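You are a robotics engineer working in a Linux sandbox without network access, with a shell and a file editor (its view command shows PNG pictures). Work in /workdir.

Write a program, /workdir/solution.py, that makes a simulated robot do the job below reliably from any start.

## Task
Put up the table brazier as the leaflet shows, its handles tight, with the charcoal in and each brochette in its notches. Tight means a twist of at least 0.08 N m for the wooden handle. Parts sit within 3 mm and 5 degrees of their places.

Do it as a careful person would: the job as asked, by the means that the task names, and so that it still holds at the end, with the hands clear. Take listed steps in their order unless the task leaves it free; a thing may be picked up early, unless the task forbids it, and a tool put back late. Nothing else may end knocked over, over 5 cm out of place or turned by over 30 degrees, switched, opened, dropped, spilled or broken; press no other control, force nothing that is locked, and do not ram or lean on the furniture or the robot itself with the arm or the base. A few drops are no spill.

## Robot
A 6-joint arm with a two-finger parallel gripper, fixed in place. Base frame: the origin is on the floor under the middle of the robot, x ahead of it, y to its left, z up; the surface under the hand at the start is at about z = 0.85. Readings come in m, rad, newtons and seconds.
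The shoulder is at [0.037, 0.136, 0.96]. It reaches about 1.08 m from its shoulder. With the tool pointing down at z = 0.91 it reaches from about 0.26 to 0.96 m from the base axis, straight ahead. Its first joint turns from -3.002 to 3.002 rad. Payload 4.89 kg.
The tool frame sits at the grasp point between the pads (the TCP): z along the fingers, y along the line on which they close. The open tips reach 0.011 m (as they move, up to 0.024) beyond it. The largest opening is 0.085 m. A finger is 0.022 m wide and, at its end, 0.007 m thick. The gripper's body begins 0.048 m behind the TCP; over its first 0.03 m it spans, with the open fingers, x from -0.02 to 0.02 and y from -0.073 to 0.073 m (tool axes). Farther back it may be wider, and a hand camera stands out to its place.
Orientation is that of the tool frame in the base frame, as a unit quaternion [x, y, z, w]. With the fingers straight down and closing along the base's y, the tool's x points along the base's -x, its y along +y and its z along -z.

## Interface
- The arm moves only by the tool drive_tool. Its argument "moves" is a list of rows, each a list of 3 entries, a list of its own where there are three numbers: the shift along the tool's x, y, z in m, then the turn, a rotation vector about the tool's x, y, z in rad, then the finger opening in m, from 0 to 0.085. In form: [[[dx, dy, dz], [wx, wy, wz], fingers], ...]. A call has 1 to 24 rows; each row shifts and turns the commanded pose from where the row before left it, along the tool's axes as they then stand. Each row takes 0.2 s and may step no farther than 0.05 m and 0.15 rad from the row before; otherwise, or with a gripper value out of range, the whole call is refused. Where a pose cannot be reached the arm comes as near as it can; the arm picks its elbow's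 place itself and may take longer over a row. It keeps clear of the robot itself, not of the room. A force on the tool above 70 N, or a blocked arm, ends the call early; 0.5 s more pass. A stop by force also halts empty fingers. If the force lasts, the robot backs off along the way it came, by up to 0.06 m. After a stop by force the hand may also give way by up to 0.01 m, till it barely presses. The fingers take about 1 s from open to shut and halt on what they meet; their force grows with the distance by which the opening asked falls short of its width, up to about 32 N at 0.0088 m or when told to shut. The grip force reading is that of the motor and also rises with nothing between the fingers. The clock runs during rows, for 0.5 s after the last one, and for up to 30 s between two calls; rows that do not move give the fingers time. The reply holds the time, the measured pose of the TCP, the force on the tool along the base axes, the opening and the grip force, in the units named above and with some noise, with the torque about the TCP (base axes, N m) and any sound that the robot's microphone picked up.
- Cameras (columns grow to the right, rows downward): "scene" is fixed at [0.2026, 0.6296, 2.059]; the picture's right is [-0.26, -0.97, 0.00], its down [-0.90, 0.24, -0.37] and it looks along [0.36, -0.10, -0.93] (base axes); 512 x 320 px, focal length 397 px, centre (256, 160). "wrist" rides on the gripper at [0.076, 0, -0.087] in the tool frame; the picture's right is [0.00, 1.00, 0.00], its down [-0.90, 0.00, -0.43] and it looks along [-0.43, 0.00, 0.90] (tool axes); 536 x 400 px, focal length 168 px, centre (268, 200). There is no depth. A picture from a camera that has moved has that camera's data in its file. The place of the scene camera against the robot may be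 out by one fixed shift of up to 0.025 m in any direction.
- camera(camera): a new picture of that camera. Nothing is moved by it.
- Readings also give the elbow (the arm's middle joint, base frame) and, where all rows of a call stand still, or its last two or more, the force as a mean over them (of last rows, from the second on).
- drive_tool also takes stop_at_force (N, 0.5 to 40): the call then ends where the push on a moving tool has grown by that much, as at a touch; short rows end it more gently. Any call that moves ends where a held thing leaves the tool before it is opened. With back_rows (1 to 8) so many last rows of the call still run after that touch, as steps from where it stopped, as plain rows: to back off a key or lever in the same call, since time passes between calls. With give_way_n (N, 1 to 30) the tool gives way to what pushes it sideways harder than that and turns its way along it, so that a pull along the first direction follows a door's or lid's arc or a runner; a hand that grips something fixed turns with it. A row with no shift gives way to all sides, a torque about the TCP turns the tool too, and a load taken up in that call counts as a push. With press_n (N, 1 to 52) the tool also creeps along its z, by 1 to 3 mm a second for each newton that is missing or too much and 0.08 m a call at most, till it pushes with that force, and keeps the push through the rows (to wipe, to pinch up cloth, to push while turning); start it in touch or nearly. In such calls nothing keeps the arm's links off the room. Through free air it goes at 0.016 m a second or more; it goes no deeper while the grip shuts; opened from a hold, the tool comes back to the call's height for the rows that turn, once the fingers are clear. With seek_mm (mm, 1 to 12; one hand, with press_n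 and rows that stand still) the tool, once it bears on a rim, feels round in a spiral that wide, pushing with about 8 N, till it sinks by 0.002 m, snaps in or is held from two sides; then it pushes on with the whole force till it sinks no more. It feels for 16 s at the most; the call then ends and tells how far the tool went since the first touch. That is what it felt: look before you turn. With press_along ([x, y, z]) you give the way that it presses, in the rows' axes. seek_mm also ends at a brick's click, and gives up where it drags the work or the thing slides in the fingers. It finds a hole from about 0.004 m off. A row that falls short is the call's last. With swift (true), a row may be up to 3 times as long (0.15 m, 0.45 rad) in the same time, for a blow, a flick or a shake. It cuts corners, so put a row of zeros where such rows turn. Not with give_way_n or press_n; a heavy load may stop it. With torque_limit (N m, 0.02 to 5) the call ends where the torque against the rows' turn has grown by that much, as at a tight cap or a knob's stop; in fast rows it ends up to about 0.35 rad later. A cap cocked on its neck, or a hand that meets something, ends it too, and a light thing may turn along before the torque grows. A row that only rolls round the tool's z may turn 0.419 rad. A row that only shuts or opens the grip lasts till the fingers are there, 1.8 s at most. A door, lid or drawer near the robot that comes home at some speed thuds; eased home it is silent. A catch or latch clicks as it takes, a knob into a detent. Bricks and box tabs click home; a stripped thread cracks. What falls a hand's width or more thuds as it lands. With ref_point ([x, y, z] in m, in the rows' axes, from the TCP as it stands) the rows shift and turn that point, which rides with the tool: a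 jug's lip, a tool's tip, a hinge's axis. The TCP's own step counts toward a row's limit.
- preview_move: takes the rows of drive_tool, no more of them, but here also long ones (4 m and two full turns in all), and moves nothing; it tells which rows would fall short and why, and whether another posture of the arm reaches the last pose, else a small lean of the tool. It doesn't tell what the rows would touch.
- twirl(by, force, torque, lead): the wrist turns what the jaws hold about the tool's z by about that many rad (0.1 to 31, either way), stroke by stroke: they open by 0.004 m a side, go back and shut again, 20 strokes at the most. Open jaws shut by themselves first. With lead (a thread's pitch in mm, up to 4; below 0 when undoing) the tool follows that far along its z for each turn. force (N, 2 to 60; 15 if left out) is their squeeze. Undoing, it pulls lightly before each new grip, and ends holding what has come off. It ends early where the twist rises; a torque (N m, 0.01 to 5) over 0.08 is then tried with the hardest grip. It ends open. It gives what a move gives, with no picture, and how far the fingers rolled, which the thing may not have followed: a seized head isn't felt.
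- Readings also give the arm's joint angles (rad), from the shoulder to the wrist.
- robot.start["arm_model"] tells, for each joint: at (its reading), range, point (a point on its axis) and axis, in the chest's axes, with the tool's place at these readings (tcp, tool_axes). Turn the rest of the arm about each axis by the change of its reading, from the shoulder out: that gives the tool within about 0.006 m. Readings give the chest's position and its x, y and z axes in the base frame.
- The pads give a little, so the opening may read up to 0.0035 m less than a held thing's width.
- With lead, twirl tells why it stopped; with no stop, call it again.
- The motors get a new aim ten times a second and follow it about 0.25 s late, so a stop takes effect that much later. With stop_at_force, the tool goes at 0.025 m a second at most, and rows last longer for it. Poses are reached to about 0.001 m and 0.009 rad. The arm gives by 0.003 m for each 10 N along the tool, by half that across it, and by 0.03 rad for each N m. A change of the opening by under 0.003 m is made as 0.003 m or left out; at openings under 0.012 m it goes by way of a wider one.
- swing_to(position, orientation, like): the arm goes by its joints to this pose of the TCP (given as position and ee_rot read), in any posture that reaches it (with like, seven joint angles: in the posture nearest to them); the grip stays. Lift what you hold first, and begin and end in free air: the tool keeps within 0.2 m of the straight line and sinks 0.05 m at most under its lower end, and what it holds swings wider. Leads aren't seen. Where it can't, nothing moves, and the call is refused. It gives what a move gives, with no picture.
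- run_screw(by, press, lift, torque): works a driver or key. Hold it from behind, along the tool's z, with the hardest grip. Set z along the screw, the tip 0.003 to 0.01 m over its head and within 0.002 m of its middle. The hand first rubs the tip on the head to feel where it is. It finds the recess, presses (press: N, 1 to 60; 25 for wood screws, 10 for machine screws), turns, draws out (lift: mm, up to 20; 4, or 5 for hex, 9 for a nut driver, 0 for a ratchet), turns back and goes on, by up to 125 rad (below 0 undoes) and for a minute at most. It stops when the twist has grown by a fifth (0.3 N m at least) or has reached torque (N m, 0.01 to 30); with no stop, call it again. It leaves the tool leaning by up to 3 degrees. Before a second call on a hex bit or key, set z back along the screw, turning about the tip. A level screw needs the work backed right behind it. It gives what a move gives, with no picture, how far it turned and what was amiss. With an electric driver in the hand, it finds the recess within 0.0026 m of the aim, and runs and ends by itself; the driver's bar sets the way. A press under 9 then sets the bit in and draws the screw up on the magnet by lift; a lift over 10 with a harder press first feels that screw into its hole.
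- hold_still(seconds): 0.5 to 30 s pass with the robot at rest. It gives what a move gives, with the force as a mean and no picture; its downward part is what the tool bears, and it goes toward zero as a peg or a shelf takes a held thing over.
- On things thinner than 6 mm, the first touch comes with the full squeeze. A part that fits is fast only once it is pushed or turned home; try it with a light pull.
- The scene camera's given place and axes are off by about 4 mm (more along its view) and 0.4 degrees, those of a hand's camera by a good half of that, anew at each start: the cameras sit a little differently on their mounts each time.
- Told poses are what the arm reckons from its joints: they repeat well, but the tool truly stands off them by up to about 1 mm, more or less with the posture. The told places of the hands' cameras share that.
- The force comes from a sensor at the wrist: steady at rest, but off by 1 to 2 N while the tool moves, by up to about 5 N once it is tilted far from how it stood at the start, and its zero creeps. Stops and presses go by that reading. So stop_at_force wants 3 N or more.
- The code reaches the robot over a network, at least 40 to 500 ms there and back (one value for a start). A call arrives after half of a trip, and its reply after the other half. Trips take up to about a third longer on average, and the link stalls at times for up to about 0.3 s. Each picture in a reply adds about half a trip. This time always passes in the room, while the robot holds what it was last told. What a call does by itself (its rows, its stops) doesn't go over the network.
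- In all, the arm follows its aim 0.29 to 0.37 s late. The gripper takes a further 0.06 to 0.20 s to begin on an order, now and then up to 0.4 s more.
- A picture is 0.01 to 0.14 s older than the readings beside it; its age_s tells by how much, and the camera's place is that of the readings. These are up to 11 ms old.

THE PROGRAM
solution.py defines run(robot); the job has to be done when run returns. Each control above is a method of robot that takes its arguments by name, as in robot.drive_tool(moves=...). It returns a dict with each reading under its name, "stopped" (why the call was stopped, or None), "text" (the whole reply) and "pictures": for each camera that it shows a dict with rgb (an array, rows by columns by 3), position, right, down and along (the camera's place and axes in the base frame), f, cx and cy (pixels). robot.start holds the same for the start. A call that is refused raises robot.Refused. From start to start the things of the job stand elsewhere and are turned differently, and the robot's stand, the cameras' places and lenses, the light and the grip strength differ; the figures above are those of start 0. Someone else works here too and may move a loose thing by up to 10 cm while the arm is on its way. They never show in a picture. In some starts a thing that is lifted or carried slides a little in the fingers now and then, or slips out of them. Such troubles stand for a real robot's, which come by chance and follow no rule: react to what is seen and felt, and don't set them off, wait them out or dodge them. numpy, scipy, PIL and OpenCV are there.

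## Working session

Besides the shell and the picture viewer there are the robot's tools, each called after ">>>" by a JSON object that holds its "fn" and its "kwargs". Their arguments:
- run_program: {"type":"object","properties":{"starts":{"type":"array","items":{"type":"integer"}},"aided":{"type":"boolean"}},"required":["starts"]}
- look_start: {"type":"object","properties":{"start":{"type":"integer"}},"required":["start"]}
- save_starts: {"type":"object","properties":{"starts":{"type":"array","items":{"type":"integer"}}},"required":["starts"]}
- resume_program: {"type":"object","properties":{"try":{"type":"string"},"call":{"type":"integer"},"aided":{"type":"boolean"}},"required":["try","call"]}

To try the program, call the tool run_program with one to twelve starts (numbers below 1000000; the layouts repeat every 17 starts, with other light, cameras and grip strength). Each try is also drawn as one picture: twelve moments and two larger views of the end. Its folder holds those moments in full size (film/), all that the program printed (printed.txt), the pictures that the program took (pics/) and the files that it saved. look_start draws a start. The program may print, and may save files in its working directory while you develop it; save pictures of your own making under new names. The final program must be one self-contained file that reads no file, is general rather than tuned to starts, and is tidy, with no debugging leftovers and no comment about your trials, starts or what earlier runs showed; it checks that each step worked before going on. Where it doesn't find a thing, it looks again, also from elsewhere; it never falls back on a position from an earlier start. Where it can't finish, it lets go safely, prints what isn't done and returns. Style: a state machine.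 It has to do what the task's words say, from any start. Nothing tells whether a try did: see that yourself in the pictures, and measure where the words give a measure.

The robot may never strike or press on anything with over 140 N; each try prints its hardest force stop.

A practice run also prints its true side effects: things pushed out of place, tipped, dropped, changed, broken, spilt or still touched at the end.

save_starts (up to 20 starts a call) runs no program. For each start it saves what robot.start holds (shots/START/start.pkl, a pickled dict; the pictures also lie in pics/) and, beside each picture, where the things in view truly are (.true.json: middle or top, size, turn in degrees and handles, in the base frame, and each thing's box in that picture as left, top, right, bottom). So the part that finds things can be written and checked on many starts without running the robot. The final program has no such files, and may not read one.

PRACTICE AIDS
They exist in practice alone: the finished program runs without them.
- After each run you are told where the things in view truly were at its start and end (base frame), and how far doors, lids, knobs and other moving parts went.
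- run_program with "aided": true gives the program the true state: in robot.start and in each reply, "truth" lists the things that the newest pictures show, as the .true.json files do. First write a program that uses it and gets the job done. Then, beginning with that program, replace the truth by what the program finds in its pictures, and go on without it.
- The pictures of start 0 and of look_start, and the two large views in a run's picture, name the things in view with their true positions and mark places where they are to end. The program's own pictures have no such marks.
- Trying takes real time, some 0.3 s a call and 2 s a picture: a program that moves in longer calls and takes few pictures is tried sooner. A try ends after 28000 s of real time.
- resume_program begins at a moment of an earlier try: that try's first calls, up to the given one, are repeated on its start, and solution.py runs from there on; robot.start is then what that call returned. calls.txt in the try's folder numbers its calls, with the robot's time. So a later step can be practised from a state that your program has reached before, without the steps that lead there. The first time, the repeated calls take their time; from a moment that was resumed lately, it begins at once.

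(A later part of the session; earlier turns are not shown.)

>>> {"fn": "run_program", "kwargs": {"starts": [0,8,3], "aided": true}}

```text
start 0: the program ran to its end; ended at 917 s after 415 calls; force stops 0; side effects: none; picture: runs/016_start0/film.png
truly, at the start (base frame, m): brazier frame middle [0.642, 0.365, 0.898], turned -90.0 degrees; ash pan middle [0.581, 0.821, 0.87], turned -162.0 degrees; fire grate middle [0.642, 0.665, 0.873], turned 0.0 degrees; charcoal briquette middle [0.528, 0.518, 0.872], turned 165.0 degrees; charcoal briquette middle [0.504, 0.455, 0.86], turned -61.0 degrees; charcoal briquette middle [0.462, 0.309, 0.86], turned 17.0 degrees; charcoal briquette middle [0.494, 0.256, 0.86], turned -150.0 degrees; charcoal briquette middle [0.557, 0.348, 0.872], turned 170.0 degrees; charcoal briquette middle [0.447, 0.36, 0.86], turned 160.0 degrees; end plate middle [0.574, 0.572, 0.892], turned 0.0 degrees; notched side middle [0.743, 0.485, 0.892], turned -90.0 degrees; end plate middle [0.574, 0.156, 0.892], turned 0.0 degrees; notched side middle [0.743, 0.245, 0.892], turned -90.0 degrees; kefta brochette middle [0.665, 0.113, 0.878], turned -90.0 degrees; chicken brochette middle [0.665, 0.035, 0.878], turned -90.0 degrees; pepper brochette middle [0.665, -0.043, 0.878], turned -90.0 degrees
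truly, at the end (base frame, m): brazier frame middle [0.642, 0.365, 0.898], turned -90.0 degrees; ash pan middle [0.641, 0.364, 0.9], turned -90.0 degrees; fire grate middle [0.64, 0.364, 0.919], turned 90.0 degrees; charcoal briquette middle [0.661, 0.431, 0.925], turned 103.0 degrees; charcoal briquette middle [0.663, 0.364, 0.922], turned -67.0 degrees; charcoal briquette middle [0.462, 0.309, 0.86], turned 17.0 degrees; charcoal briquette middle [0.494, 0.256, 0.86], turned -150.0 degrees; charcoal briquette middle [0.664, 0.296, 0.922], turned 156.0 degrees; charcoal briquette middle [0.447, 0.36, 0.86], turned 160.0 degrees; end plate middle [0.574, 0.572, 0.892], turned 0.0 degrees; notched side middle [0.743, 0.485, 0.892], turned -90.0 degrees; end plate middle [0.574, 0.156, 0.892], turned 0.0 degrees; notched side middle [0.743, 0.245, 0.892], turned -90.0 degrees; chicken brochette middle [0.665, 0.035, 0.878], turned -90.0 degrees; pepper brochette middle [0.665, -0.043, 0.878], turned -90.0 degrees; pepper brochette middle [0.665, -0.082, 0.878], turned -90.0 degrees
155 step 3 CHECK the briquette is off its place by 4.5 mm and 23.2 degrees
222 step 4 SET the briquette does not go into its place
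273 step 4 CHECK the briquette is off its place by 5.9 mm and 13.3 degrees
311 step 4 CHECK the briquette is off its place by 6.5 mm and 13.1 degrees
352 step 4 CHECK the briquette is off its place by 5.6 mm and 13.6 degrees
384 step 4 CHECK the briquette is off its place by 2.5 mm and 0.0 degrees
415 step 4 CHECK the briquette is off its place by 5.9 mm and 13.0 degrees
end 415 undone [4, 5, 6, 7, 8, 9, 10, 11, 12, 13, 14, 15, 16, 17, 18, 19] t 1030

start 8: the program ran to its end; ended at 2647 s after 1116 calls; force stops 0; side effects: none; picture: runs/016_start8/film.png
truly, at the start (base frame, m): brazier frame middle [0.592, 0.465, 0.898], turned -90.0 degrees; ash pan middle [0.532, 0.911, 0.87], turned -6.0 degrees; fire grate middle [0.514, 0.767, 0.873], turned -179.0 degrees; charcoal briquette middle [0.483, 0.631, 0.872], turned 48.0 degrees; charcoal briquette middle [0.415, 0.581, 0.86], turned 89.0 degrees; charcoal briquette middle [0.411, 0.412, 0.86], turned -130.0 degrees; charcoal briquette middle [0.492, 0.461, 0.872], turned -9.0 degrees; charcoal briquette middle [0.411, 0.357, 0.86], turned 41.0 degrees; charcoal briquette middle [0.496, 0.386, 0.872], turned 104.0 degrees; end plate middle [0.524, 0.672, 0.892], turned 0.0 degrees; notched side middle [0.693, 0.585, 0.892], turned -90.0 degrees; end plate middle [0.524, 0.256, 0.892], turned 0.0 degrees; notched side middle [0.693, 0.345, 0.892], turned -90.0 degrees; kefta brochette middle [0.615, 0.213, 0.878], turned -90.0 degrees; chicken brochette middle [0.615, 0.135, 0.878], turned -90.0 degrees; pepper brochette middle [0.615, 0.057, 0.878], turned -90.0 degrees
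truly, at the end (base frame, m): brazier frame middle [0.592, 0.465, 0.898], turned -90.0 degrees; ash pan middle [0.591, 0.466, 0.9], turned 90.0 degrees; fire grate middle [0.592, 0.465, 0.919], turned -91.0 degrees; charcoal briquette middle [0.616, 0.533, 0.922], turned 3.0 degrees; charcoal briquette middle [0.568, 0.533, 0.922], turned 32.0 degrees; charcoal briquette middle [0.567, 0.397, 0.922], turned -144.0 degrees; charcoal briquette middle [0.615, 0.465, 0.922], turned -40.0 degrees; charcoal briquette middle [0.568, 0.465, 0.922], turned 13.0 degrees; charcoal briquette middle [0.614, 0.397, 0.922], turned 86.0 degrees; end plate middle [0.592, 0.581, 0.922], turned 0.0 degrees; notched side middle [0.642, 0.464, 0.922], turned -90.0 degrees; end plate middle [0.592, 0.349, 0.922], turned 0.0 degrees; notched side middle [0.541, 0.465, 0.922], turned -90.0 degrees; kefta brochette middle [0.566, 0.38, 0.947], turned -90.0 degrees; chicken brochette middle [0.568, 0.414, 0.947], turned -90.0 degrees; pepper brochette middle [0.567, 0.447, 0.947], turned -90.0 degrees
67 step 0 EXAMINE the ash pan is not where it was
247 step 5 CHECK the briquette is off its place by 4.6 mm and 11.9 degrees
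280 step 5 SET the briquette does not go into its place
326 step 5 SET the briquette does not go into its place
371 step 5 SET the briquette does not go into its place
748 step 15 CHECK the chicken brochette is off its place by 3.8 mm and 0.1 degrees
771 step 15 CHECK the chicken brochette is off its place by 3.4 mm and 0.2 degrees
795 step 15 CHECK the chicken brochette is off its place by 3.5 mm and 0.2 degrees
845 step 16 CHECK the pepper brochette is off its place by 3.5 mm and 0.2 degrees
897 step 17 CHECK the pepper brochette is off its place by 3.7 mm and 0.1 degrees
903 step 17 PICK the pepper brochette has been moved
928 step 17 CHECK the pepper brochette is off its place by 2.6 mm and 0.0 degrees
953 step 17 CHECK the pepper brochette is off its place by 2.9 mm and 0.5 degrees
1011 step 18 CHECK the chicken brochette is off its place by 2.8 mm and 0.0 degrees
1035 step 18 CHECK the chicken brochette is off its place by 3.0 mm and 0.0 degrees
1041 step 18 PICK the chicken brochette has been moved
1065 step 18 CHECK the chicken brochette is off its place by 3.3 mm and 0.1 degrees
1091 step 18 CHECK the chicken brochette is off its place by 2.6 mm and 0.2 degrees
1116 step 18 CHECK the chicken brochette is off its place by 2.9 mm and 0.2 degrees
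end 1116 undone [18, 19] t 2833

start 3: the program ran to its end; ended at 2372 s after 981 calls; force stops 0; side effects: majmar brochette broken; majmar brochette broken; picture: runs/016_start3/film.png
truly, at the start (base frame, m): brazier frame middle [0.742, 0.365, 0.898], turned -90.0 degrees; ash pan middle [0.671, 0.777, 0.87], turned 174.0 degrees; fire grate middle [0.742, 0.665, 0.873], turned 0.0 degrees; charcoal briquette middle [0.595, 0.531, 0.864], turned 89.0 degrees; charcoal briquette middle [0.572, 0.437, 0.86], turned 60.0 degrees; charcoal briquette middle [0.552, 0.314, 0.86], turned -15.0 degrees; charcoal briquette middle [0.581, 0.251, 0.86], turned 102.0 degrees; charcoal briquette middle [0.648, 0.368, 0.872], turned 141.0 degrees; charcoal briquette middle [0.591, 0.386, 0.86], turned -142.0 degrees; end plate middle [0.674, 0.572, 0.892], turned 0.0 degrees; notched side middle [0.843, 0.485, 0.892], turned -90.0 degrees; end plate middle [0.674, 0.156, 0.892], turned 0.0 degrees; notched side middle [0.843, 0.245, 0.892], turned -90.0 degrees; kefta brochette middle [0.765, 0.113, 0.878], turned -90.0 degrees; chicken brochette middle [0.765, 0.035, 0.878], turned -90.0 degrees; pepper brochette middle [0.765, -0.043, 0.878], turned -90.0 degrees
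truly, at the end (base frame, m): brazier frame middle [0.742, 0.365, 0.898], turned -90.0 degrees; fire grate middle [0.743, 0.369, 0.919], turned 90.0 degrees; charcoal briquette middle [0.719, 0.435, 0.922], turned 57.0 degrees; charcoal briquette middle [0.766, 0.437, 0.922], turned 61.0 degrees; charcoal briquette middle [0.72, 0.368, 0.922], turned -38.0 degrees; charcoal briquette middle [0.719, 0.302, 0.922], turned 102.0 degrees; charcoal briquette middle [0.765, 0.301, 0.922], turned 114.0 degrees; charcoal briquette middle [0.766, 0.37, 0.922], turned -160.0 degrees; end plate middle [0.741, 0.48, 0.922], turned 0.0 degrees; notched side middle [0.692, 0.366, 0.922], turned -90.0 degrees; end plate middle [0.742, 0.25, 0.922], turned 0.0 degrees; notched side middle [0.792, 0.366, 0.922], turned -90.0 degrees; kefta brochette middle [0.766, 0.114, 0.878], turned -90.0 degrees; chicken brochette middle [0.766, 0.035, 0.878], turned -90.0 degrees; pepper brochette middle [0.766, -0.043, 0.878], turned -90.0 degrees; pepper brochette middle [0.766, -0.082, 0.878], turned -90.0 degrees
201 step 5 CHECK the briquette is off its place by 2.9 mm and 10.5 degrees
256 step 6 CHECK the briquette is off its place by 2.8 mm and 0.0 degrees
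281 step 6 CHECK the briquette is off its place by 3.7 mm and 14.6 degrees
305 step 6 CHECK the briquette is off its place by 4.5 mm and 12.8 degrees
333 step 6 CHECK the briquette is off its place by 4.6 mm and 0.0 degrees
396 step 7 CHECK the briquette is off its place by 2.8 mm and 0.0 degrees
420 step 7 CHECK the briquette is off its place by 3.7 mm and 0.0 degrees
448 step 7 CHECK the briquette is off its place by 4.1 mm and 14.4 degrees
474 step 7 CHECK the briquette is off its place by 4.3 mm and 0.0 degrees
523 step 8 SET the end plate has shifted in the fingers
556 step 8 SET the end plate has shifted in the fingers
585 step 8 SET the end plate has shifted in the fingers
828 step 14 PICK the kefta brochette is not in the fingers
863 step 14 EXAMINE the kefta brochette is not where it was
895 step 14 EXAMINE the kefta brochette is not where it was
927 step 14 EXAMINE the kefta brochette is not where it was
966 step 14 PICK the kefta brochette is not in the fingers
981 step 14 EXAMINE the kefta brochette is not where it was
end 981 undone [14, 15, 16, 17, 18, 19] t 2494
```

```bash
cd /workdir && ls && wc -l src/*.py dev/hook.py
```

```text
dev
pics
runs
shots
solution.py
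src
start0
v
   93 src/00_head.py
  109 src/10_shape.py
  109 src/20_models.py
  134 src/30_vision.py
  145 src/40_kinds.py
   76 src/50_room.py
  146 src/55_search.py
  205 src/60_arm.py
  230 src/70_site.py
  102 src/80_plan.py
  332 src/90_job.py
   79 dev/hook.py
 1760 total
```

```bash
cd /workdir && cat src/90_job.py
```

```text
# ---------------------------------------------------------------- the job

FREE_STRIDE, LADEN_STRIDE, NEAR_STRIDE = 0.045, 0.028, 0.008
CHARCOAL_SQUEEZE = 4.5 * MM
TWIST = 0.2
PITCH = 1.0
MOST_SETBACKS = 5


class Setback(Exception):
    """Something did not go as planned."""


class Lost(Setback):
    """A part is not where it should be."""


State = enum.Enum("State", "LOCATE CALIBRATE SURVEY CHOOSE SEARCH EXAMINE PICK CARRY SET TIGHTEN RELEASE CHECK "
                           "RECOVER REVIEW FINISH DONE")


class Job:
    """The state machine; each state has a method of its name that returns the next state."""

    def __init__(self, robot):
        self.robot = robot
        self.arm = Arm(robot)
        self.site = None
        self.step = None
        self.part = None
        self.plan = None
        self.hold = None
        self.views = []
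        self.setbacks = collections.Counter()

    # ------------------------------------------------------------ moving and looking

    def route(self):
        if self.hold is None:
            return Route(self.arm.chain, self.site.room(), self.arm.opening)
        return Route(self.arm.chain, self.site.room(self.part), self.arm.width, Thing(self.part.shape, self.hold))

    def move(self, path, stride, **options):
        if not self.arm.follow(path, stride, **options):
            raise Setback(f"the arm did not get through ({self.arm.reply['stopped'] or 'out of reach'})")

    def travel(self, tools):
        """Goes round everything to the first of the tool poses that can be reached; tells if there was one."""
        route = self.route()
        legs = next(filter(None, (route.plan(self.arm.aim, tool) for tool in tools)), [])
        for leg in legs:
            self.move(leg, FREE_STRIDE if self.hold is None else LADEN_STRIDE)
        return bool(legs)

    def look_at(self, points, distance, earlier=(), yaw=None):
        """A list with a view of the points from a new side, or an empty one if there is no way to get it."""
        eyes = [view.eye for view in earlier]
        tools = viewpoints(self.route(), self.arm.opening, self.arm.aim, points, distance, eyes, yaw)
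        return [self.arm.look()] if self.travel(tools) else []

    def look_over(self, at, xs, ys, distance=0.26):
        """Views from above of patches of the table, along the axes of a pose on the board."""
        patches = [grid(at @ shift(x, y, 0.01), (-0.08, 0.08), (-0.12, 0.12), 0.04)
                   for k, x in enumerate(xs) for y in ys[::(-1) ** k]]
        return [view for patch in patches for view in self.look_at(patch, distance, yaw=0)]

    def study(self, part, count):
        """Close views of a part from several sides."""
        points = carry(part.pose, part.shape.skin)
        views = []
        for _ in range(count):
            views += self.look_at(points[::max(1, len(points) // 60)], 0.135 + 0.35 * part.shape.radius, views)
        if not views:
            raise Setback(f"there is no view of the {part.kind.name}")
        return views

    # ------------------------------------------------------------ getting to know the work place

    def locate(self):
        """Finds the board in the scene picture, then the frame with the hand camera."""
        self.arm.grip(WIDE_OPEN)
        scene = View(self.robot.camera(camera="scene")["pictures"]["scene"])
        for _, guess in board_guesses(scene)[:2]:
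            self.site = Site(guess)
            self.views = self.look_over(guess, (-0.03,), (-0.08, 0.08))
            if self.views and self.site.find_frame(self.views, 0.06):
                return State.CALIBRATE
        raise Setback("the frame is not to be seen")

    def calibrate(self):
        """Fits the frame and the camera's mount together; a touch on the frame's floor gives the height."""
        arm, frame, views = self.arm, self.site.frame, self.views
        for y, yaw in ((-0.07, 0), (-0.07, 2.2), (0.07, 0.4), (0.07, -1.8)):
            views += self.look_at(grid(frame.pose @ shift(0, y, 0.002), (-0.05, 0.05), (-0.08, 0.08), 0.02), 0.17, yaw=yaw)
        self.site.lay(fit(FRAME, frame.pose, views, (), belief(10, (0.02, 0.02, 3)), recalibrate=True))
        arm.grip(0.03)
        touch = frame.pose @ shift(-0.02, -0.02, fingertip(arm.opening)) @ DOWNWARD
        if not self.travel([raised(touch, 0.015)]) or arm.feel(raised(touch, -0.015), 4, 1 * MM):
            raise Setback("the frame's floor was not felt")
        rise = arm.tool[2, 3] - fingertip(arm.width) - frame.pose[2, 3]
        self.move([raised(touch, 0.05)], LADEN_STRIDE)
        for view in views:
            view.camera = view.camera @ inverse(CAMERA_MOUNT) @ shift(z=-rise) @ CAMERA_MOUNT
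        firmness = belief((10, 10, 0.05), (0.02, 0.02, 3))
        self.site.lay(fit(FRAME, raised(frame.pose, rise), views, (), firmness, recalibrate=True))
        arm.correction = inverse(views[0].told) @ views[0].camera
        return State.SURVEY

    def survey(self):
        """Looks over the whole board and the table round it for the parts that are missing."""
        site = self.site
        self.arm.grip(WIDE_OPEN)
        views = self.look_over(site.board.pose, (-0.13, 0.04), (-0.42, -0.21, 0, 0.22, 0.46))
        site.take_white(views)
        site.surveyed = True
        for kind in KINDS:
            site.find(kind, views, grid(site.board.pose, (-0.3, 0.2), (-0.58, 0.64), 4 * MM))
        return State.CHOOSE

    def search(self):
        """Looks for a part round where it was last, and else all over the table."""
        site, lost = self.site, self.part
        if lost is None:
            return State.SURVEY
        site.parts.remove(lost)
        self.part = None
        self.arm.grip(WIDE_OPEN)
        around = pose((*lost.middle[:2], site.board.pose[2, 3]), site.board.pose[:3, :3])
        views = self.look_over(around, (-0.07, 0.07), (-0.08, 0.08), 0.22)
        site.find(lost.kind, views, grid(around, (-0.17, 0.17), (-0.17, 0.17), 4 * MM))
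        return State.SURVEY if site.missing(lost.kind) else State.CHOOSE

    # ------------------------------------------------------------ one part after the other

    def choose(self):
        """Takes the first step that is not done, and the handiest part for it."""
        self.step = next(iter(self.site.undone()), None)
        if self.step is None:
            return State.REVIEW
        seat, kind = self.site.seat(self.step), STEPS[self.step].kind

        def effort(part):
            distance, angle = part.misfit(seat)
            return distance > 0.025, part.setbacks, kind.round and angle > 0.3, distance

        self.part = min((part for part in self.site.parts if part.kind is kind and part.step is None), key=effort, default=None)
        if self.part is None:
            raise Lost(f"one {kind.name} is missing")
        return State.EXAMINE

    def examine(self):
        """Measures how the part lies and plans what to do with it."""
        part = self.part
        self.views = self.study(part, 2)
        if not self.site.measure(part, self.views):
            raise Lost(f"the {part.kind.name} is not where it was")
        planner = Planner(self.arm.chain, self.site.room(part), part.kind)
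        self.plan = planner.plan(part.pose, self.site.seat(self.step), part.kind.rests)
        if self.plan is None:
            raise Setback(f"there is no way to take the {part.kind.name}")
        return State.PICK

    def pick(self):
        """Comes up to the part, makes sure that it is still there, grips it and lifts it."""
        arm, part, grasp, stand = self.arm, self.part, self.plan.grasp, self.plan.pick
        part.pose = stand.at
        arm.grip(stand.opening)
        if not self.travel([backed_off(stand.tool)]):
            raise Setback(f"there is no way to the {part.kind.name}")
        if not self.site.confirm(part, arm.look(), self.views):
            raise Setback(f"the {part.kind.name} has been moved")
        tool = part.pose @ grasp.tool
        self.move([backed_off(tool, 0.8 * APPROACH), tool], 3 * MM, stop_at_force=7)
        arm.trim(tool)
        self.hold = nudge(between(arm.tool, tool) * (1, 0, 1, 0, 1, 0)) @ inverse(grasp.tool)
        arm.grip(grasp.width - CHARCOAL_SQUEEZE if part.kind is CHARCOAL else 0)
        self.check_grip()
        self.move([raised(arm.aim, stand.lift + 6 * MM)], NEAR_STRIDE)
        return State.CARRY

    def holding(self):
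        width = self.plan.grasp.width
        return max(width - 4.5 * MM, self.arm.opening + 1.2 * MM) < self.arm.width < width + 2.5 * MM

    def check_grip(self):
        if not self.holding():
            raise Setback(f"the {self.part.kind.name} is not in the fingers")

    def sight(self, ground=None):
        """Looks at the part in the fingers and corrects the hold; returns where the part has to go."""
        self.check_grip()
        view, part, place = self.arm.look(), self.part, self.plan.place.at
        hold = self.site.held(part, self.hold, self.arm.width, view, ground)
        if hold is None and self.plan.final:
            raise Setback(f"the {part.kind.name} has shifted in the fingers")
        self.hold = self.hold if hold is None else hold
        part.pose = self.arm.tool @ self.hold
        return self.site.drift(self.step, view) @ place if self.plan.final else place

    def carry(self):
        """Brings the part over its place."""
        self.sight()
        place = self.plan.place
        if not self.travel([raised(place.at, place.lift + 10 * MM) @ inverse(self.hold)]):
            raise Setback(f"there is no way to carry the {self.part.kind.name}")
        return State.SET

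    def lower(self, target):
        """Lines the held part up over the target and lowers it till it rests."""
        arm, lift = self.arm, self.plan.place.lift
        above = raised(target, lift) @ inverse(self.hold)
        self.move([above], NEAR_STRIDE)
        arm.trim(above)
        bottom = raised(arm.aim, target[2, 3] - (arm.tool @ self.hold)[2, 3])
        if arm.feel(raised(bottom, 6 * MM), 4, 3 * MM):
            arm.feel(raised(bottom, -1.5 * MM), 4, 1 * MM)

    def set(self):
        """Sets the part down, and looks whether it is in its place before it is let go."""
        arm, part, target = self.arm, self.part, self.sight()
        for _ in range(3):
            self.lower(target)
            if not self.plan.final:
                part.pose = target
                return State.RELEASE
            if part.kind is KNOB:
                return State.TIGHTEN
            target = self.sight(target)
            distance, angle = part.misfit(target)
            if distance < 2 * MM and angle < 3 * DEG:
                return State.RELEASE
            self.move([raised(arm.aim, target[2, 3] + self.plan.place.lift - part.pose[2, 3])], NEAR_STRIDE)
        raise Setback(f"the {part.kind.name} does not go into its place")

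    def tighten(self):
        """Screws the handle down until its twist holds."""
        say('   seat',(self.arm.tool@self.hold)[:3,3]*1e3-self.plan.place.at[:3,3]*1e3)
        for _ in range(3):
            reply = self.robot.twirl(by=25, force=20, torque=TWIST, lead=PITCH)
            self.arm.read(reply)
            self.arm.aim = self.arm.tool
            say(reply["text"])
            if reply["stopped"]:
                break
        self.arm.opening = self.arm.width
        self.part.pose = self.plan.place.at
        return State.RELEASE

    def release(self):
        """Opens the fingers and draws them back."""
        arm = self.arm
        arm.grip(self.plan.place.opening)
        self.hold = None
        self.move([backed_off(arm.aim)], NEAR_STRIDE)
        return State.CHECK if self.plan.final else State.EXAMINE

    def check(self):
        """Looks whether the part has stayed in its place."""
        part, seat = self.part, self.site.frame.pose @ STEPS[self.step].seat
        if not self.site.verify(part, seat, self.study(part, 2)):
            raise Lost(f"the {part.kind.name} is gone from its place")
        distance, angle = part.misfit(seat)
        if distance > 2.5 * MM or angle > 4.5 * DEG:
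            raise Setback(f"the {part.kind.name} is off its place by {distance / MM:.1f} mm and {angle / DEG:.1f} degrees")
        part.step = self.step
        return State.CHOOSE

    # ------------------------------------------------------------ trouble, and the end

    def setback(self, state, trouble):
        """Counts a setback and picks the state that deals with it."""
        self.setbacks[self.step] += 1
        if self.part:
            self.part.setbacks += 1
        if self.setbacks[self.step] > MOST_SETBACKS:
            return State.FINISH
        if self.step is None:
            return State.SURVEY if state is State.SURVEY else State.LOCATE
        return State.SEARCH if isinstance(trouble, Lost) else State.RECOVER

    def recover(self):
        """Puts back what the hand still holds, or else gets the hand clear."""
        arm, part = self.arm, self.part
        if self.hold is not None and self.holding():
            if self.plan.place is not self.plan.pick:
                self.plan = self.plan._replace(place=self.plan.pick, final=False)
                self.move([raised(arm.aim, 0.02)], NEAR_STRIDE)
                return State.CARRY
            self.put_down()
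        dropped = self.hold is not None
        if dropped:
            part.pose = arm.tool @ self.hold
            arm.grip(self.plan.pick.opening)
            self.hold = None
        self.withdraw()
        return State.SEARCH if dropped else State.CHOOSE

    def put_down(self):
        """Lowers what is held where it is, until it rests."""
        points = carry(self.arm.tool @ self.hold, self.part.shape.skin)
        self.arm.feel(raised(self.arm.aim, -self.site.room(self.part).above(points).min() - 1 * MM), 4, 3 * MM)

    def withdraw(self):
        """Draws the hand back if it is close to anything."""
        if self.site.room().clearance(carry(self.arm.tool, hand(self.arm.width).skin)) < 12 * MM:
            self.arm.follow([backed_off(self.arm.aim)], NEAR_STRIDE)

    def review(self):
        return State.FINISH

    def finish(self):
        """Lets go, takes the hand away and tells what is not done."""
        if self.hold is not None:
            self.put_down()
            self.arm.grip(self.plan.place.opening)
            self.hold = None
        if self.site:
            self.withdraw()
        return State.DONE


def run(robot):
    job = Job(robot)
    state = State.LOCATE
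    while state is not State.DONE:
        try:
            state = getattr(job, state.name.lower())()
        except (Setback, robot.Refused) as trouble:
            print(f"{state.name.lower()}: {trouble}")
            state = job.setback(state, trouble)
```

```bash
cd /workdir && cat src/00_head.py src/10_shape.py src/20_models.py src/30_vision.py
```

```text
"""Puts up the table brazier: pan, grate, charcoal, end plates, sides, handles, brochettes.

Every part has a small solid model. Its edges are fitted to pictures of the hand camera:
on the table before it is taken, in the fingers before it is set down, and in its place
afterwards. Grasps and paths are chosen against a height map of all that has been seen.
Lengths are in metres, but the solids of the models are written in millimetres.
"""
import collections
import enum
import functools
import itertools
import math

import cv2
import numpy as np
from scipy.linalg import block_diag
from scipy.spatial import ConvexHull
from scipy.spatial.transform import Rotation

MM = 0.001
DEG = math.pi / 180
EX, EY, EZ = np.eye(3)
HOME = np.eye(4)


# ---------------------------------------------------------------- poses (4 x 4 matrices)

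def norm(vectors):
    return np.linalg.norm(vectors, axis=-1)


def unit(vectors):
    vectors = np.asarray(vectors, float)
    return vectors / np.maximum(norm(vectors), 1e-12)[..., None]


def pose(position=(0, 0, 0), axes=None):
    matrix = np.eye(4)
    matrix[:3, 3] = position
    if axes is not None:
        matrix[:3, :3] = axes
    return matrix


def shift(x=0.0, y=0.0, z=0.0):
    return pose((x, y, z))


def nudge(twist):
    """The pose made of a shift and a rotation vector."""
    return pose(twist[:3], cv2.Rodrigues(np.array(twist[3:], float))[0])


def turn(axis, angle):
    return nudge((0, 0, 0, *(unit(axis) * angle)))


def inverse(matrix):
    return pose(-matrix[:3, :3].T @ matrix[:3, 3], matrix[:3, :3].T)


def carry(matrix, points):
    return np.asarray(points) @ matrix[:3, :3].T + matrix[:3, 3]


def between(first, second):
    """Shift and rotation vector that lead from one pose to another, in the first one's axes."""
    step = inverse(first) @ second
    return np.r_[step[:3, 3], Rotation.from_matrix(step[:3, :3]).as_rotvec()]


def blend(first, second, share):
    return first @ nudge(share * between(first, second))


def raised(matrix, height):
    return shift(z=height) @ matrix


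def heading(vector):
    return math.atan2(vector[1], vector[0])


def angle_between(first, second):
    return math.acos(np.clip(unit(first) @ unit(second), -1, 1))


def spins(count):
    """Evenly spread turns about z."""
    return [turn(EZ, 2 * math.pi * k / count) for k in range(count)]


DOWNWARD = turn(EY, math.pi)


# ---------------------------------------------------------------- solid models

def box(xs, ys, zs):
    """Corner points of a box given by its ranges in millimetres."""
    return np.array(list(itertools.product(xs, ys, zs)), float) * MM


def lathe(profile, centre=(0, 0), sides=24):
    """Points of a convex body of revolution about z; profile holds (radius, z) in millimetres."""
    angles = np.arange(sides) * 2 * math.pi / sides
    return np.array([(centre[0] + r * math.cos(a), centre[1] + r * math.sin(a), z)
                     for r, z in profile for a in angles]) * MM


def hull(*solids):
    return np.vstack(solids)


def mirrored(solids, xs=(1, -1), ys=(1, -1)):
    return [points * (sx, sy, 1) for sx in xs for sy in ys for points in solids]


class Shape:
    """A rigid thing made of convex solids; marks are closed lines on it, each with its normal."""

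    def __init__(self, solids, marks=()):
        self.solids = list(solids)
        self.marks = list(marks)
        self.hulls = [ConvexHull(points) for points in self.solids]
        self.planes = [np.unique(solid.equations.round(7), axis=0) for solid in self.hulls]
        self.bounds = [(points.mean(0), norm(points - points.mean(0)).max()) for points in self.solids]
        self.corners = np.vstack(self.solids)
        self.middle = (self.corners.min(0) + self.corners.max(0)) / 2
        self.radius = norm(self.corners - self.middle).max()

    def edges(self):
        """Points along all edges: place, direction, the normals of both faces, and if it is sharp."""
        lines = []
        for points, solid in zip(self.solids, self.hulls):
            for face, neighbours in enumerate(solid.neighbors):
                for k, other in enumerate(neighbours):
                    one, two = solid.equations[face, :3], solid.equations[other, :3]
                    if other > face and one @ two < 0.9999:
                        lines.append((*points[np.delete(solid.simplices[face], k)], one, two, one @ two < 0.8))
        for line, normal in self.marks:
            lines += [(a, b, normal, normal, True) for a, b in zip(line, np.roll(line, -1, axis=0))]
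        rows = []
        for a, b, one, two, sharp in lines:
            count = round(norm(b - a) / (2 * MM) + 0.2)
            rows += [(*(a + (i + 0.5) / count * (b - a)), *unit(b - a), *one, *two, sharp) for i in range(count)]
        rows = np.array(rows)
        points, one, two = rows[:, :3], rows[:, 6:9], rows[:, 9:12]
        sunk = points - 0.05 * MM * unit(one + two)
        rows = rows[(self.depth(sunk + 0.15 * MM * one) < 0) & (self.depth(sunk + 0.15 * MM * two) < 0)]
        return rows[:, :3], rows[:, 3:6], rows[:, 6:9], rows[:, 9:12], rows[:, 12] > 0

    def skin(self):
        """Points spread over the surface, the closer the smaller a solid is."""
        found = []
        for points, solid, (_, radius) in zip(self.solids, self.hulls, self.bounds):
            spacing = np.clip(radius / 4, 4 * MM, 9 * MM)
            spread = [points]
            for a, b, c in points[solid.simplices]:
                n = math.ceil(max(norm(b - a), norm(c - a), norm(c - b)) / spacing * 1.5)
                spread.append([a + (b - a) * i / n + (c - a) * j / n for i in range(n + 1) for j in range(n + 1 - i)])
            spread = np.vstack(spread)
            first = np.unique(np.floor(spread / spacing), axis=0, return_index=True)[1]
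            found.append(spread[np.union1d(first, np.arange(len(points)))])
        found = np.vstack(found)
        return found[self.depth(found) < 0.5 * MM]

    def depth(self, points):
        """How deep the points lie in the thing; below zero, about how far they are from it."""
        return np.max([-(points @ p[:, :3].T + p[:, 3]).max(1) for p in self.planes], axis=0)

    def hides(self, eye, points, margin=-0.05 * MM):
        """Which of the points the thing, grown by the margin, hides from the eye."""
        rays = points - eye
        ways = unit(rays)
        hidden = np.zeros(len(points), bool)

        def passing(middle, radius):
            offset = middle - eye
            return offset @ offset - (ways @ offset) ** 2 < (radius + 2 * max(margin, 0)) ** 2

        if not passing(self.middle, self.radius).any():
            return hidden
        for planes, bound in zip(self.planes, self.bounds):
            near = np.flatnonzero(passing(*bound) & ~hidden)
            if len(near):
                slope = rays[near] @ planes[:, :3].T
                slope[np.abs(slope) < 1e-12] = 1e-12
                at = (margin - planes[:, :3] @ eye - planes[:, 3]) / slope
                enter, leave = np.where(slope < 0, at, 0).max(1), np.where(slope > 0, at, 1).min(1)
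                hidden[near] = np.maximum(enter, 0) < np.minimum(leave, 1)
        return hidden

    def shown(self, eye):
        """The edge points that show from the eye, their directions, and which of them are outline."""
        points, ways, one, two, sharp = self.edges
        first, second = (one * (eye - points)).sum(1) > 0, (two * (eye - points)).sum(1) > 0
        outline = first != second
        index = np.flatnonzero(outline | (first & second & sharp))
        index = index[~self.hides(eye, points[index])]
        return points[index], ways[index], outline[index]


# ---------------------------------------------------------------- the hand

WIDE_OPEN = 0.085
PAD_HALF_WIDTH = 11 * MM
CAMERA_MOUNT = pose((0.076, 0, -0.088), [(0, -0.9022, -0.4313), (1, 0, 0), (0, -0.4313, 0.9022)])


def fingertip(opening):
    """How far the tips reach beyond the TCP; the fingers swing on links as they open."""
    link = 57.15 * MM
    return 24.3 * MM - link + math.sqrt(link ** 2 - (opening / 2 - 5.5 * MM) ** 2)


@functools.cache
def hand_shape(millimetres, whole):
    y, tip = millimetres / 2, fingertip(millimetres * MM) / MM
    finger = [box((-11, 11), (y, y + 7.5), (tip - 37.5, tip)),
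              hull(box((-11, 11), (y + 2, y + 9), (tip - 17,)), box((-14, 14), (y + 1, y + 18), (tip - 36, tip - 48))),
              hull(box((-20, 20), (y + 1, y + 20), (tip - 39,)), box((-20, 20), (8, 72), (-60, -80)))]
    solids = mirrored(finger, xs=(1,)) + [box((-22, 22), (-40, 40), (-85, -48))]
    if whole:
        solids += [lathe([(42, -82), (42, -200)], sides=12), box((-62, -30), (-22, 22), (-122, -84)),
                   box((62, 102), (-15, 15), (-122, -80))]
    return Shape(solids)


def hand(opening, whole=True):
    """The gripper at this opening: whole, or only as much of it as its own camera sees."""
    return hand_shape(round(float(np.clip(opening, 0, WIDE_OPEN)) / MM), whole)


# ---------------------------------------------------------------- the board and what stands round it

TABLE_HEIGHT = 0.85
BOARD_THICKNESS = 12 * MM
BOARD = Shape([box((-120, 109), (-469, 469), (-12, 0))])
FITTINGS = Shape([box((x - 2, x + 2), (-460, -238), (0, 23)) for x in (-5, 96)]
                 + mirrored([box((-92, -44), (200, 216), (0, 11)), box((93, 108), (167, 215), (0, 11)),
                             box((93, 108), (25, 73), (0, 11))], xs=(1,)))
LEAFLET = hull(box((122, 450), (314, 756), (-12,)), box((269, 450), (314, 756), (256,)))
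MILL = [lathe([(150, -12), (150, 230)], (330, 200)), box((142, 200), (175, 220), (-12, 112))]
CLUTTER = Shape([LEAFLET, *MILL, box((200, 450), (-900, 20), (-12, 450)), box((250, 450), (0, 320), (-12, 380)),
                 box((-60, 200), (-900, -488), (-12, 70)), box((-120, 200), (-900, -650), (-12, 260)),
                 box((-450, 200), (730, 900), (-12, 100))])


# ---------------------------------------------------------------- the brazier's parts

FRAME_HEIGHT = 30 * MM
POST = [box((46.2, 55.8), (111.1, 120.4), (0, 42)), box((44.7, 55.8), (109.3, 120.4), (-30, -3)),
        box((54.5, 55.8), (101.1, 111.1), (0, 42)), box((44.5, 46.3), (101.1, 111.1), (0, 42)),
        box((36, 46.2), (119.5, 120.4), (0, 42)), box((36, 46.2), (109.5, 111.6), (0, 42))]
STUD = [box((-16, 16), (120.4, 175.5), (-3, 0)), lathe([(3.2, 0), (3.2, 14)], (0, 160), 12)]
FRAME = Shape([box((-55.8, 55.8), (-120.4, 120.4), (-3, 0))] + mirrored(POST) + mirrored(STUD, xs=(1,)))

PAN = Shape([box((-105, 105), (-42.5, 42.5), (0, 3))]
            + mirrored([box((-105, 105), (39.5, 42.5), (3, 16))], xs=(1,))
            + mirrored([box((102, 105), (-39.5, 39.5), (3, 16))], ys=(1,)))

RINGS = [(x, y) for y in (-23.5, 23.5) for x in (-68, 0, 68)]
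GRATE = Shape([box((-105, 105), (-42.5, 42.5), (0, 4)), box((-20, 20), (-2, 2), (4, 22))],
              [(lathe([(r, 8.5)], centre, 32), EZ) for centre in RINGS for r in (15.5, 18.5)])

BRIQUETTE = Shape([lathe([(12.6, -10.5), (14, -8.7), (14, 8.7), (12.6, 10.5)])])

HANDLE = Shape([lathe([(11, -26), (11, -10)]), lathe([(11, -10), (15, -2), (15, 17.3), (12.5, 20)])],
               [(lathe([(4.5, -26)], sides=12), -EZ)])

BROCHETTE = Shape([lathe([(10.5, -36), (10.5, 38), (7, 43), (7, -41)], sides=12),
                   lathe([(5.3, -113), (6.7, -106), (6.7, -64), (5, -59.5)], sides=16),
                   lathe([(1.8, -59.5), (1.8, -41)], sides=8), lathe([(1.8, 43), (1.8, 63), (0.6, 69)], sides=8)])

NOTCHES = (-85, -51, -17, 17, 51, 85)


def diamonds(count, pitch):
    corners = np.array([(-5, 1.5, 22), (0, 1.5, 30), (5, 1.5, 22), (0, 1.5, 14)])
    return [((corners * (1, side, 1) + ((k - (count - 1) / 2) * pitch, 0, 0)) * MM, side * EY)
            for k in range(count) for side in (1, -1)]


def teeth():
    def flanks(half_gap):
        return zip([-109.5] + [x + half_gap for x in NOTCHES], [x - half_gap for x in NOTCHES] + [109.5])

    return [hull(box(foot, (-1.5, 1.5), (53.5,)), box(top, (-1.5, 1.5), (60,)))
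            for foot, top in zip(flanks(2.7), flanks(8))]


END_PLATE = Shape([box((-44.5, 44.5), (-1.5, 1.5), (0, 60))], diamonds(3, 20))
SIDE = Shape([box((-109.5, 109.5), (-1.5, 1.5), (0, 53.5))] + teeth(), diamonds(9, 21))


class Thing:
    """A shape at a pose in the base frame."""

    def __init__(self, shape, at):
        self.shape = shape
        self.pose = at

    @property
    def middle(self):
        return carry(self.pose, self.shape.middle)

    def hides(self, eye, points, margin):
        back = inverse(self.pose)
        return self.shape.hides(carry(back, eye), carry(back, points), margin)


# ---------------------------------------------------------------- pictures and edge fits

class View:
    """A picture with its camera's pose, and the hand as it stood in it."""

    def __init__(self, picture, correction=HOME, gripper=None):
        axes = Rotation.from_matrix(np.array([picture[k] for k in ("right", "down", "along")]).T).as_matrix()
        self.told = pose(picture["position"], axes)
        self.camera = self.told @ correction
        self.gripper = gripper
        self.focal = picture["f"]
        self.centre = np.array([picture["cx"], picture["cy"]]) - 0.5
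        self.image = cv2.GaussianBlur(np.asarray(picture["rgb"], np.float32), (0, 0), 0.6)
        self.size = np.array(self.image.shape[1::-1])
        self.grain = np.percentile(norm(self.image[:, 1:] - self.image[:, :-1]), 40)

    @property
    def eye(self):
        return self.camera[:3, 3]

    def pixels(self, points):
        """Where points of the base frame show, and which of them lie in the picture."""
        local = carry(inverse(self.camera), points)
        spots = local[..., :2] / np.maximum(local[..., 2:], 1e-6) * self.focal + self.centre
        return spots, ((spots > 3) & (spots < self.size - 4)).all(-1)

    def sample(self, image, spots, method=cv2.INTER_LINEAR):
        return cv2.remap(image, spots.astype(np.float32), None, method, borderMode=cv2.BORDER_REPLICATE)

    def sees(self, points, others=()):
        """Which points lie in the picture, hidden neither by the hand nor by the other things."""
        free = self.pixels(points)[1]
        blockers = [(thing, 0.3 * MM) for thing in others] + [(self.gripper, 0.8 * MM)] * bool(self.gripper)
        for thing, margin in blockers:
            if free.any():
                free[free] = ~thing.hides(self.eye, points[free], margin)
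        return free

    def strength(self, contrast):
        """A contrast across an edge on a scale from 0 (grain) to 1 (plain edge)."""
        return np.clip((contrast - self.grain) / (12 + 2 * self.grain), 0, 1)

    def nearest_edges(self, spots, normals, reach):
        """How far along each normal the likeliest edge lies, in pixels, and how strong it is."""
        steps = np.arange(-reach - 1, reach + 1.01, 0.5)
        lines = spots[:, None] + steps[:, None] * normals[:, None]
        aside = normals[:, None, ::-1] * (-1, 1)
        profile = sum(self.sample(self.image, lines + k * aside, cv2.INTER_CUBIC) for k in (-1, 0, 1)) / 3
        slope = norm(profile[:, 2:] - profile[:, :-2])
        before, here, after = slope[:, :-2], slope[:, 1:-1], slope[:, 2:]
        merit = np.sqrt(here) * (here >= before) * (here >= after) * np.exp(-(steps[2:-2] / reach) ** 2)
        best = np.arange(len(spots)), merit.argmax(1)
        bend = np.minimum(before[best] - 2 * here[best] + after[best], -1e-6)
        offsets = steps[2:-2][best[1]] + np.clip(0.25 * (before[best] - after[best]) / bend, -0.5, 0.5)
        return offsets, self.strength(here[best]) * (merit[best] > 0)


class Tracing:
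    """The edges of a shape that show in one view, to be laid over the picture."""

    def __init__(self, shape, at, view, others):
        self.view = view
        points, ways, outline = shape.shown(carry(inverse(at), view.eye))
        free = view.sees(carry(at, points), others)
        self.points, self.ways, self.outline = points[free], ways[free], outline[free]
        self.share = free.mean() if len(free) else 0.0

    def compare(self, at, reach):
        """Offsets to the picture's edges, their weights, and how the offsets change with the points."""
        view = self.view
        relative = inverse(view.camera) @ at
        local = carry(relative, self.points)
        depth = np.maximum(local[:, 2:], 0.01)
        ways = self.ways @ relative[:3, :3].T
        along = (ways[:, :2] - local[:, :2] * ways[:, 2:] / depth) * view.focal / depth
        normals = unit(along)[:, ::-1] * (-1, 1)
        offsets, strengths = view.nearest_edges(local[:, :2] / depth * view.focal + view.centre, normals, reach)
        lengths = np.minimum(norm(along) * 2 * MM, 2.5)
        pull = np.c_[normals, -(normals * local[:, :2]).sum(1) / depth[:, 0]] * view.focal / depth
        return offsets, strengths, lengths, pull, local, relative

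    def support(self, at):
        """How much of the traced edges the picture bears out, and how long they are in pixels."""
        offsets, strengths, lengths = self.compare(at, 2)[:3]
        weights = lengths * np.where(self.outline, 1, 0.3)
        return weights @ (strengths * np.exp(-(offsets / 1.1) ** 2)) / weights.sum(), weights.sum()


def tracings(shape, at, views, others):
    traced = [Tracing(shape, at, view, others) for view in views]
    return [tracing for tracing in traced if len(tracing.points) >= 8]


def support(shape, at, views, others=()):
    """The share of a shape's edges that the views bear out."""
    results = np.array([tracing.support(at) for tracing in tracings(shape, at, views, others)]).reshape(-1, 2)
    return results[:, 0] @ results[:, 1] / (results[:, 1].sum() + 10)


def belief(shifts, turns, about=HOME):
    """How firmly a pose is held to its prior, from standard deviations in millimetres and degrees
    along the axes of a pivot, which is given in the pose's own axes."""
    axes = about[:3, :3].T
    at_pivot = np.block([[axes, axes @ np.cross(np.eye(3), about[:3, 3]).T], [np.zeros((3, 3)), axes]])
    scaled = at_pivot / np.r_[np.broadcast_to(shifts, 3) * MM, np.broadcast_to(turns, 3) * DEG][:, None]
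    return scaled.T @ scaled


def fit(shape, start, views, others, firmness, reaches=(5, 3, 2, 1.5), prior=None, recalibrate=False):
    """The pose near the start that lays the shape's edges on those of the views.

    With recalibrate, the camera's place on its mount is fitted too and the views are corrected.
    """
    at, prior = start, start if prior is None else prior
    stiffness = block_diag(firmness, belief(4, 0.5) if recalibrate else belief(1e-3, 1e-4))
    for reach in reaches:
        traced = tracings(shape, at, views, others)
        for _ in range(3 if traced else 0):
            remount = between(views[0].told, views[0].camera) * recalibrate
            matrix, vector = stiffness, -stiffness @ np.r_[between(prior, at), remount]
            for tracing in traced:
                offsets, strengths, lengths, pull, local, relative = tracing.compare(at, reach)
                own = pull @ relative[:3, :3]
                rows = np.c_[own, np.cross(tracing.points, own), -pull, -np.cross(local, pull)]
                weights = strengths * lengths * np.where(tracing.outline, 0.3, 0.15) / (1 + (offsets / (0.35 * reach)) ** 2)
                matrix = matrix + rows.T @ (rows * weights[:, None])
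                vector = vector + rows.T @ (weights * offsets)
            step = np.linalg.solve(matrix, vector)
            at = at @ nudge(step[:6])
            for view in views if recalibrate else ():
                view.camera = view.camera @ nudge(step[6:])
    return at
```

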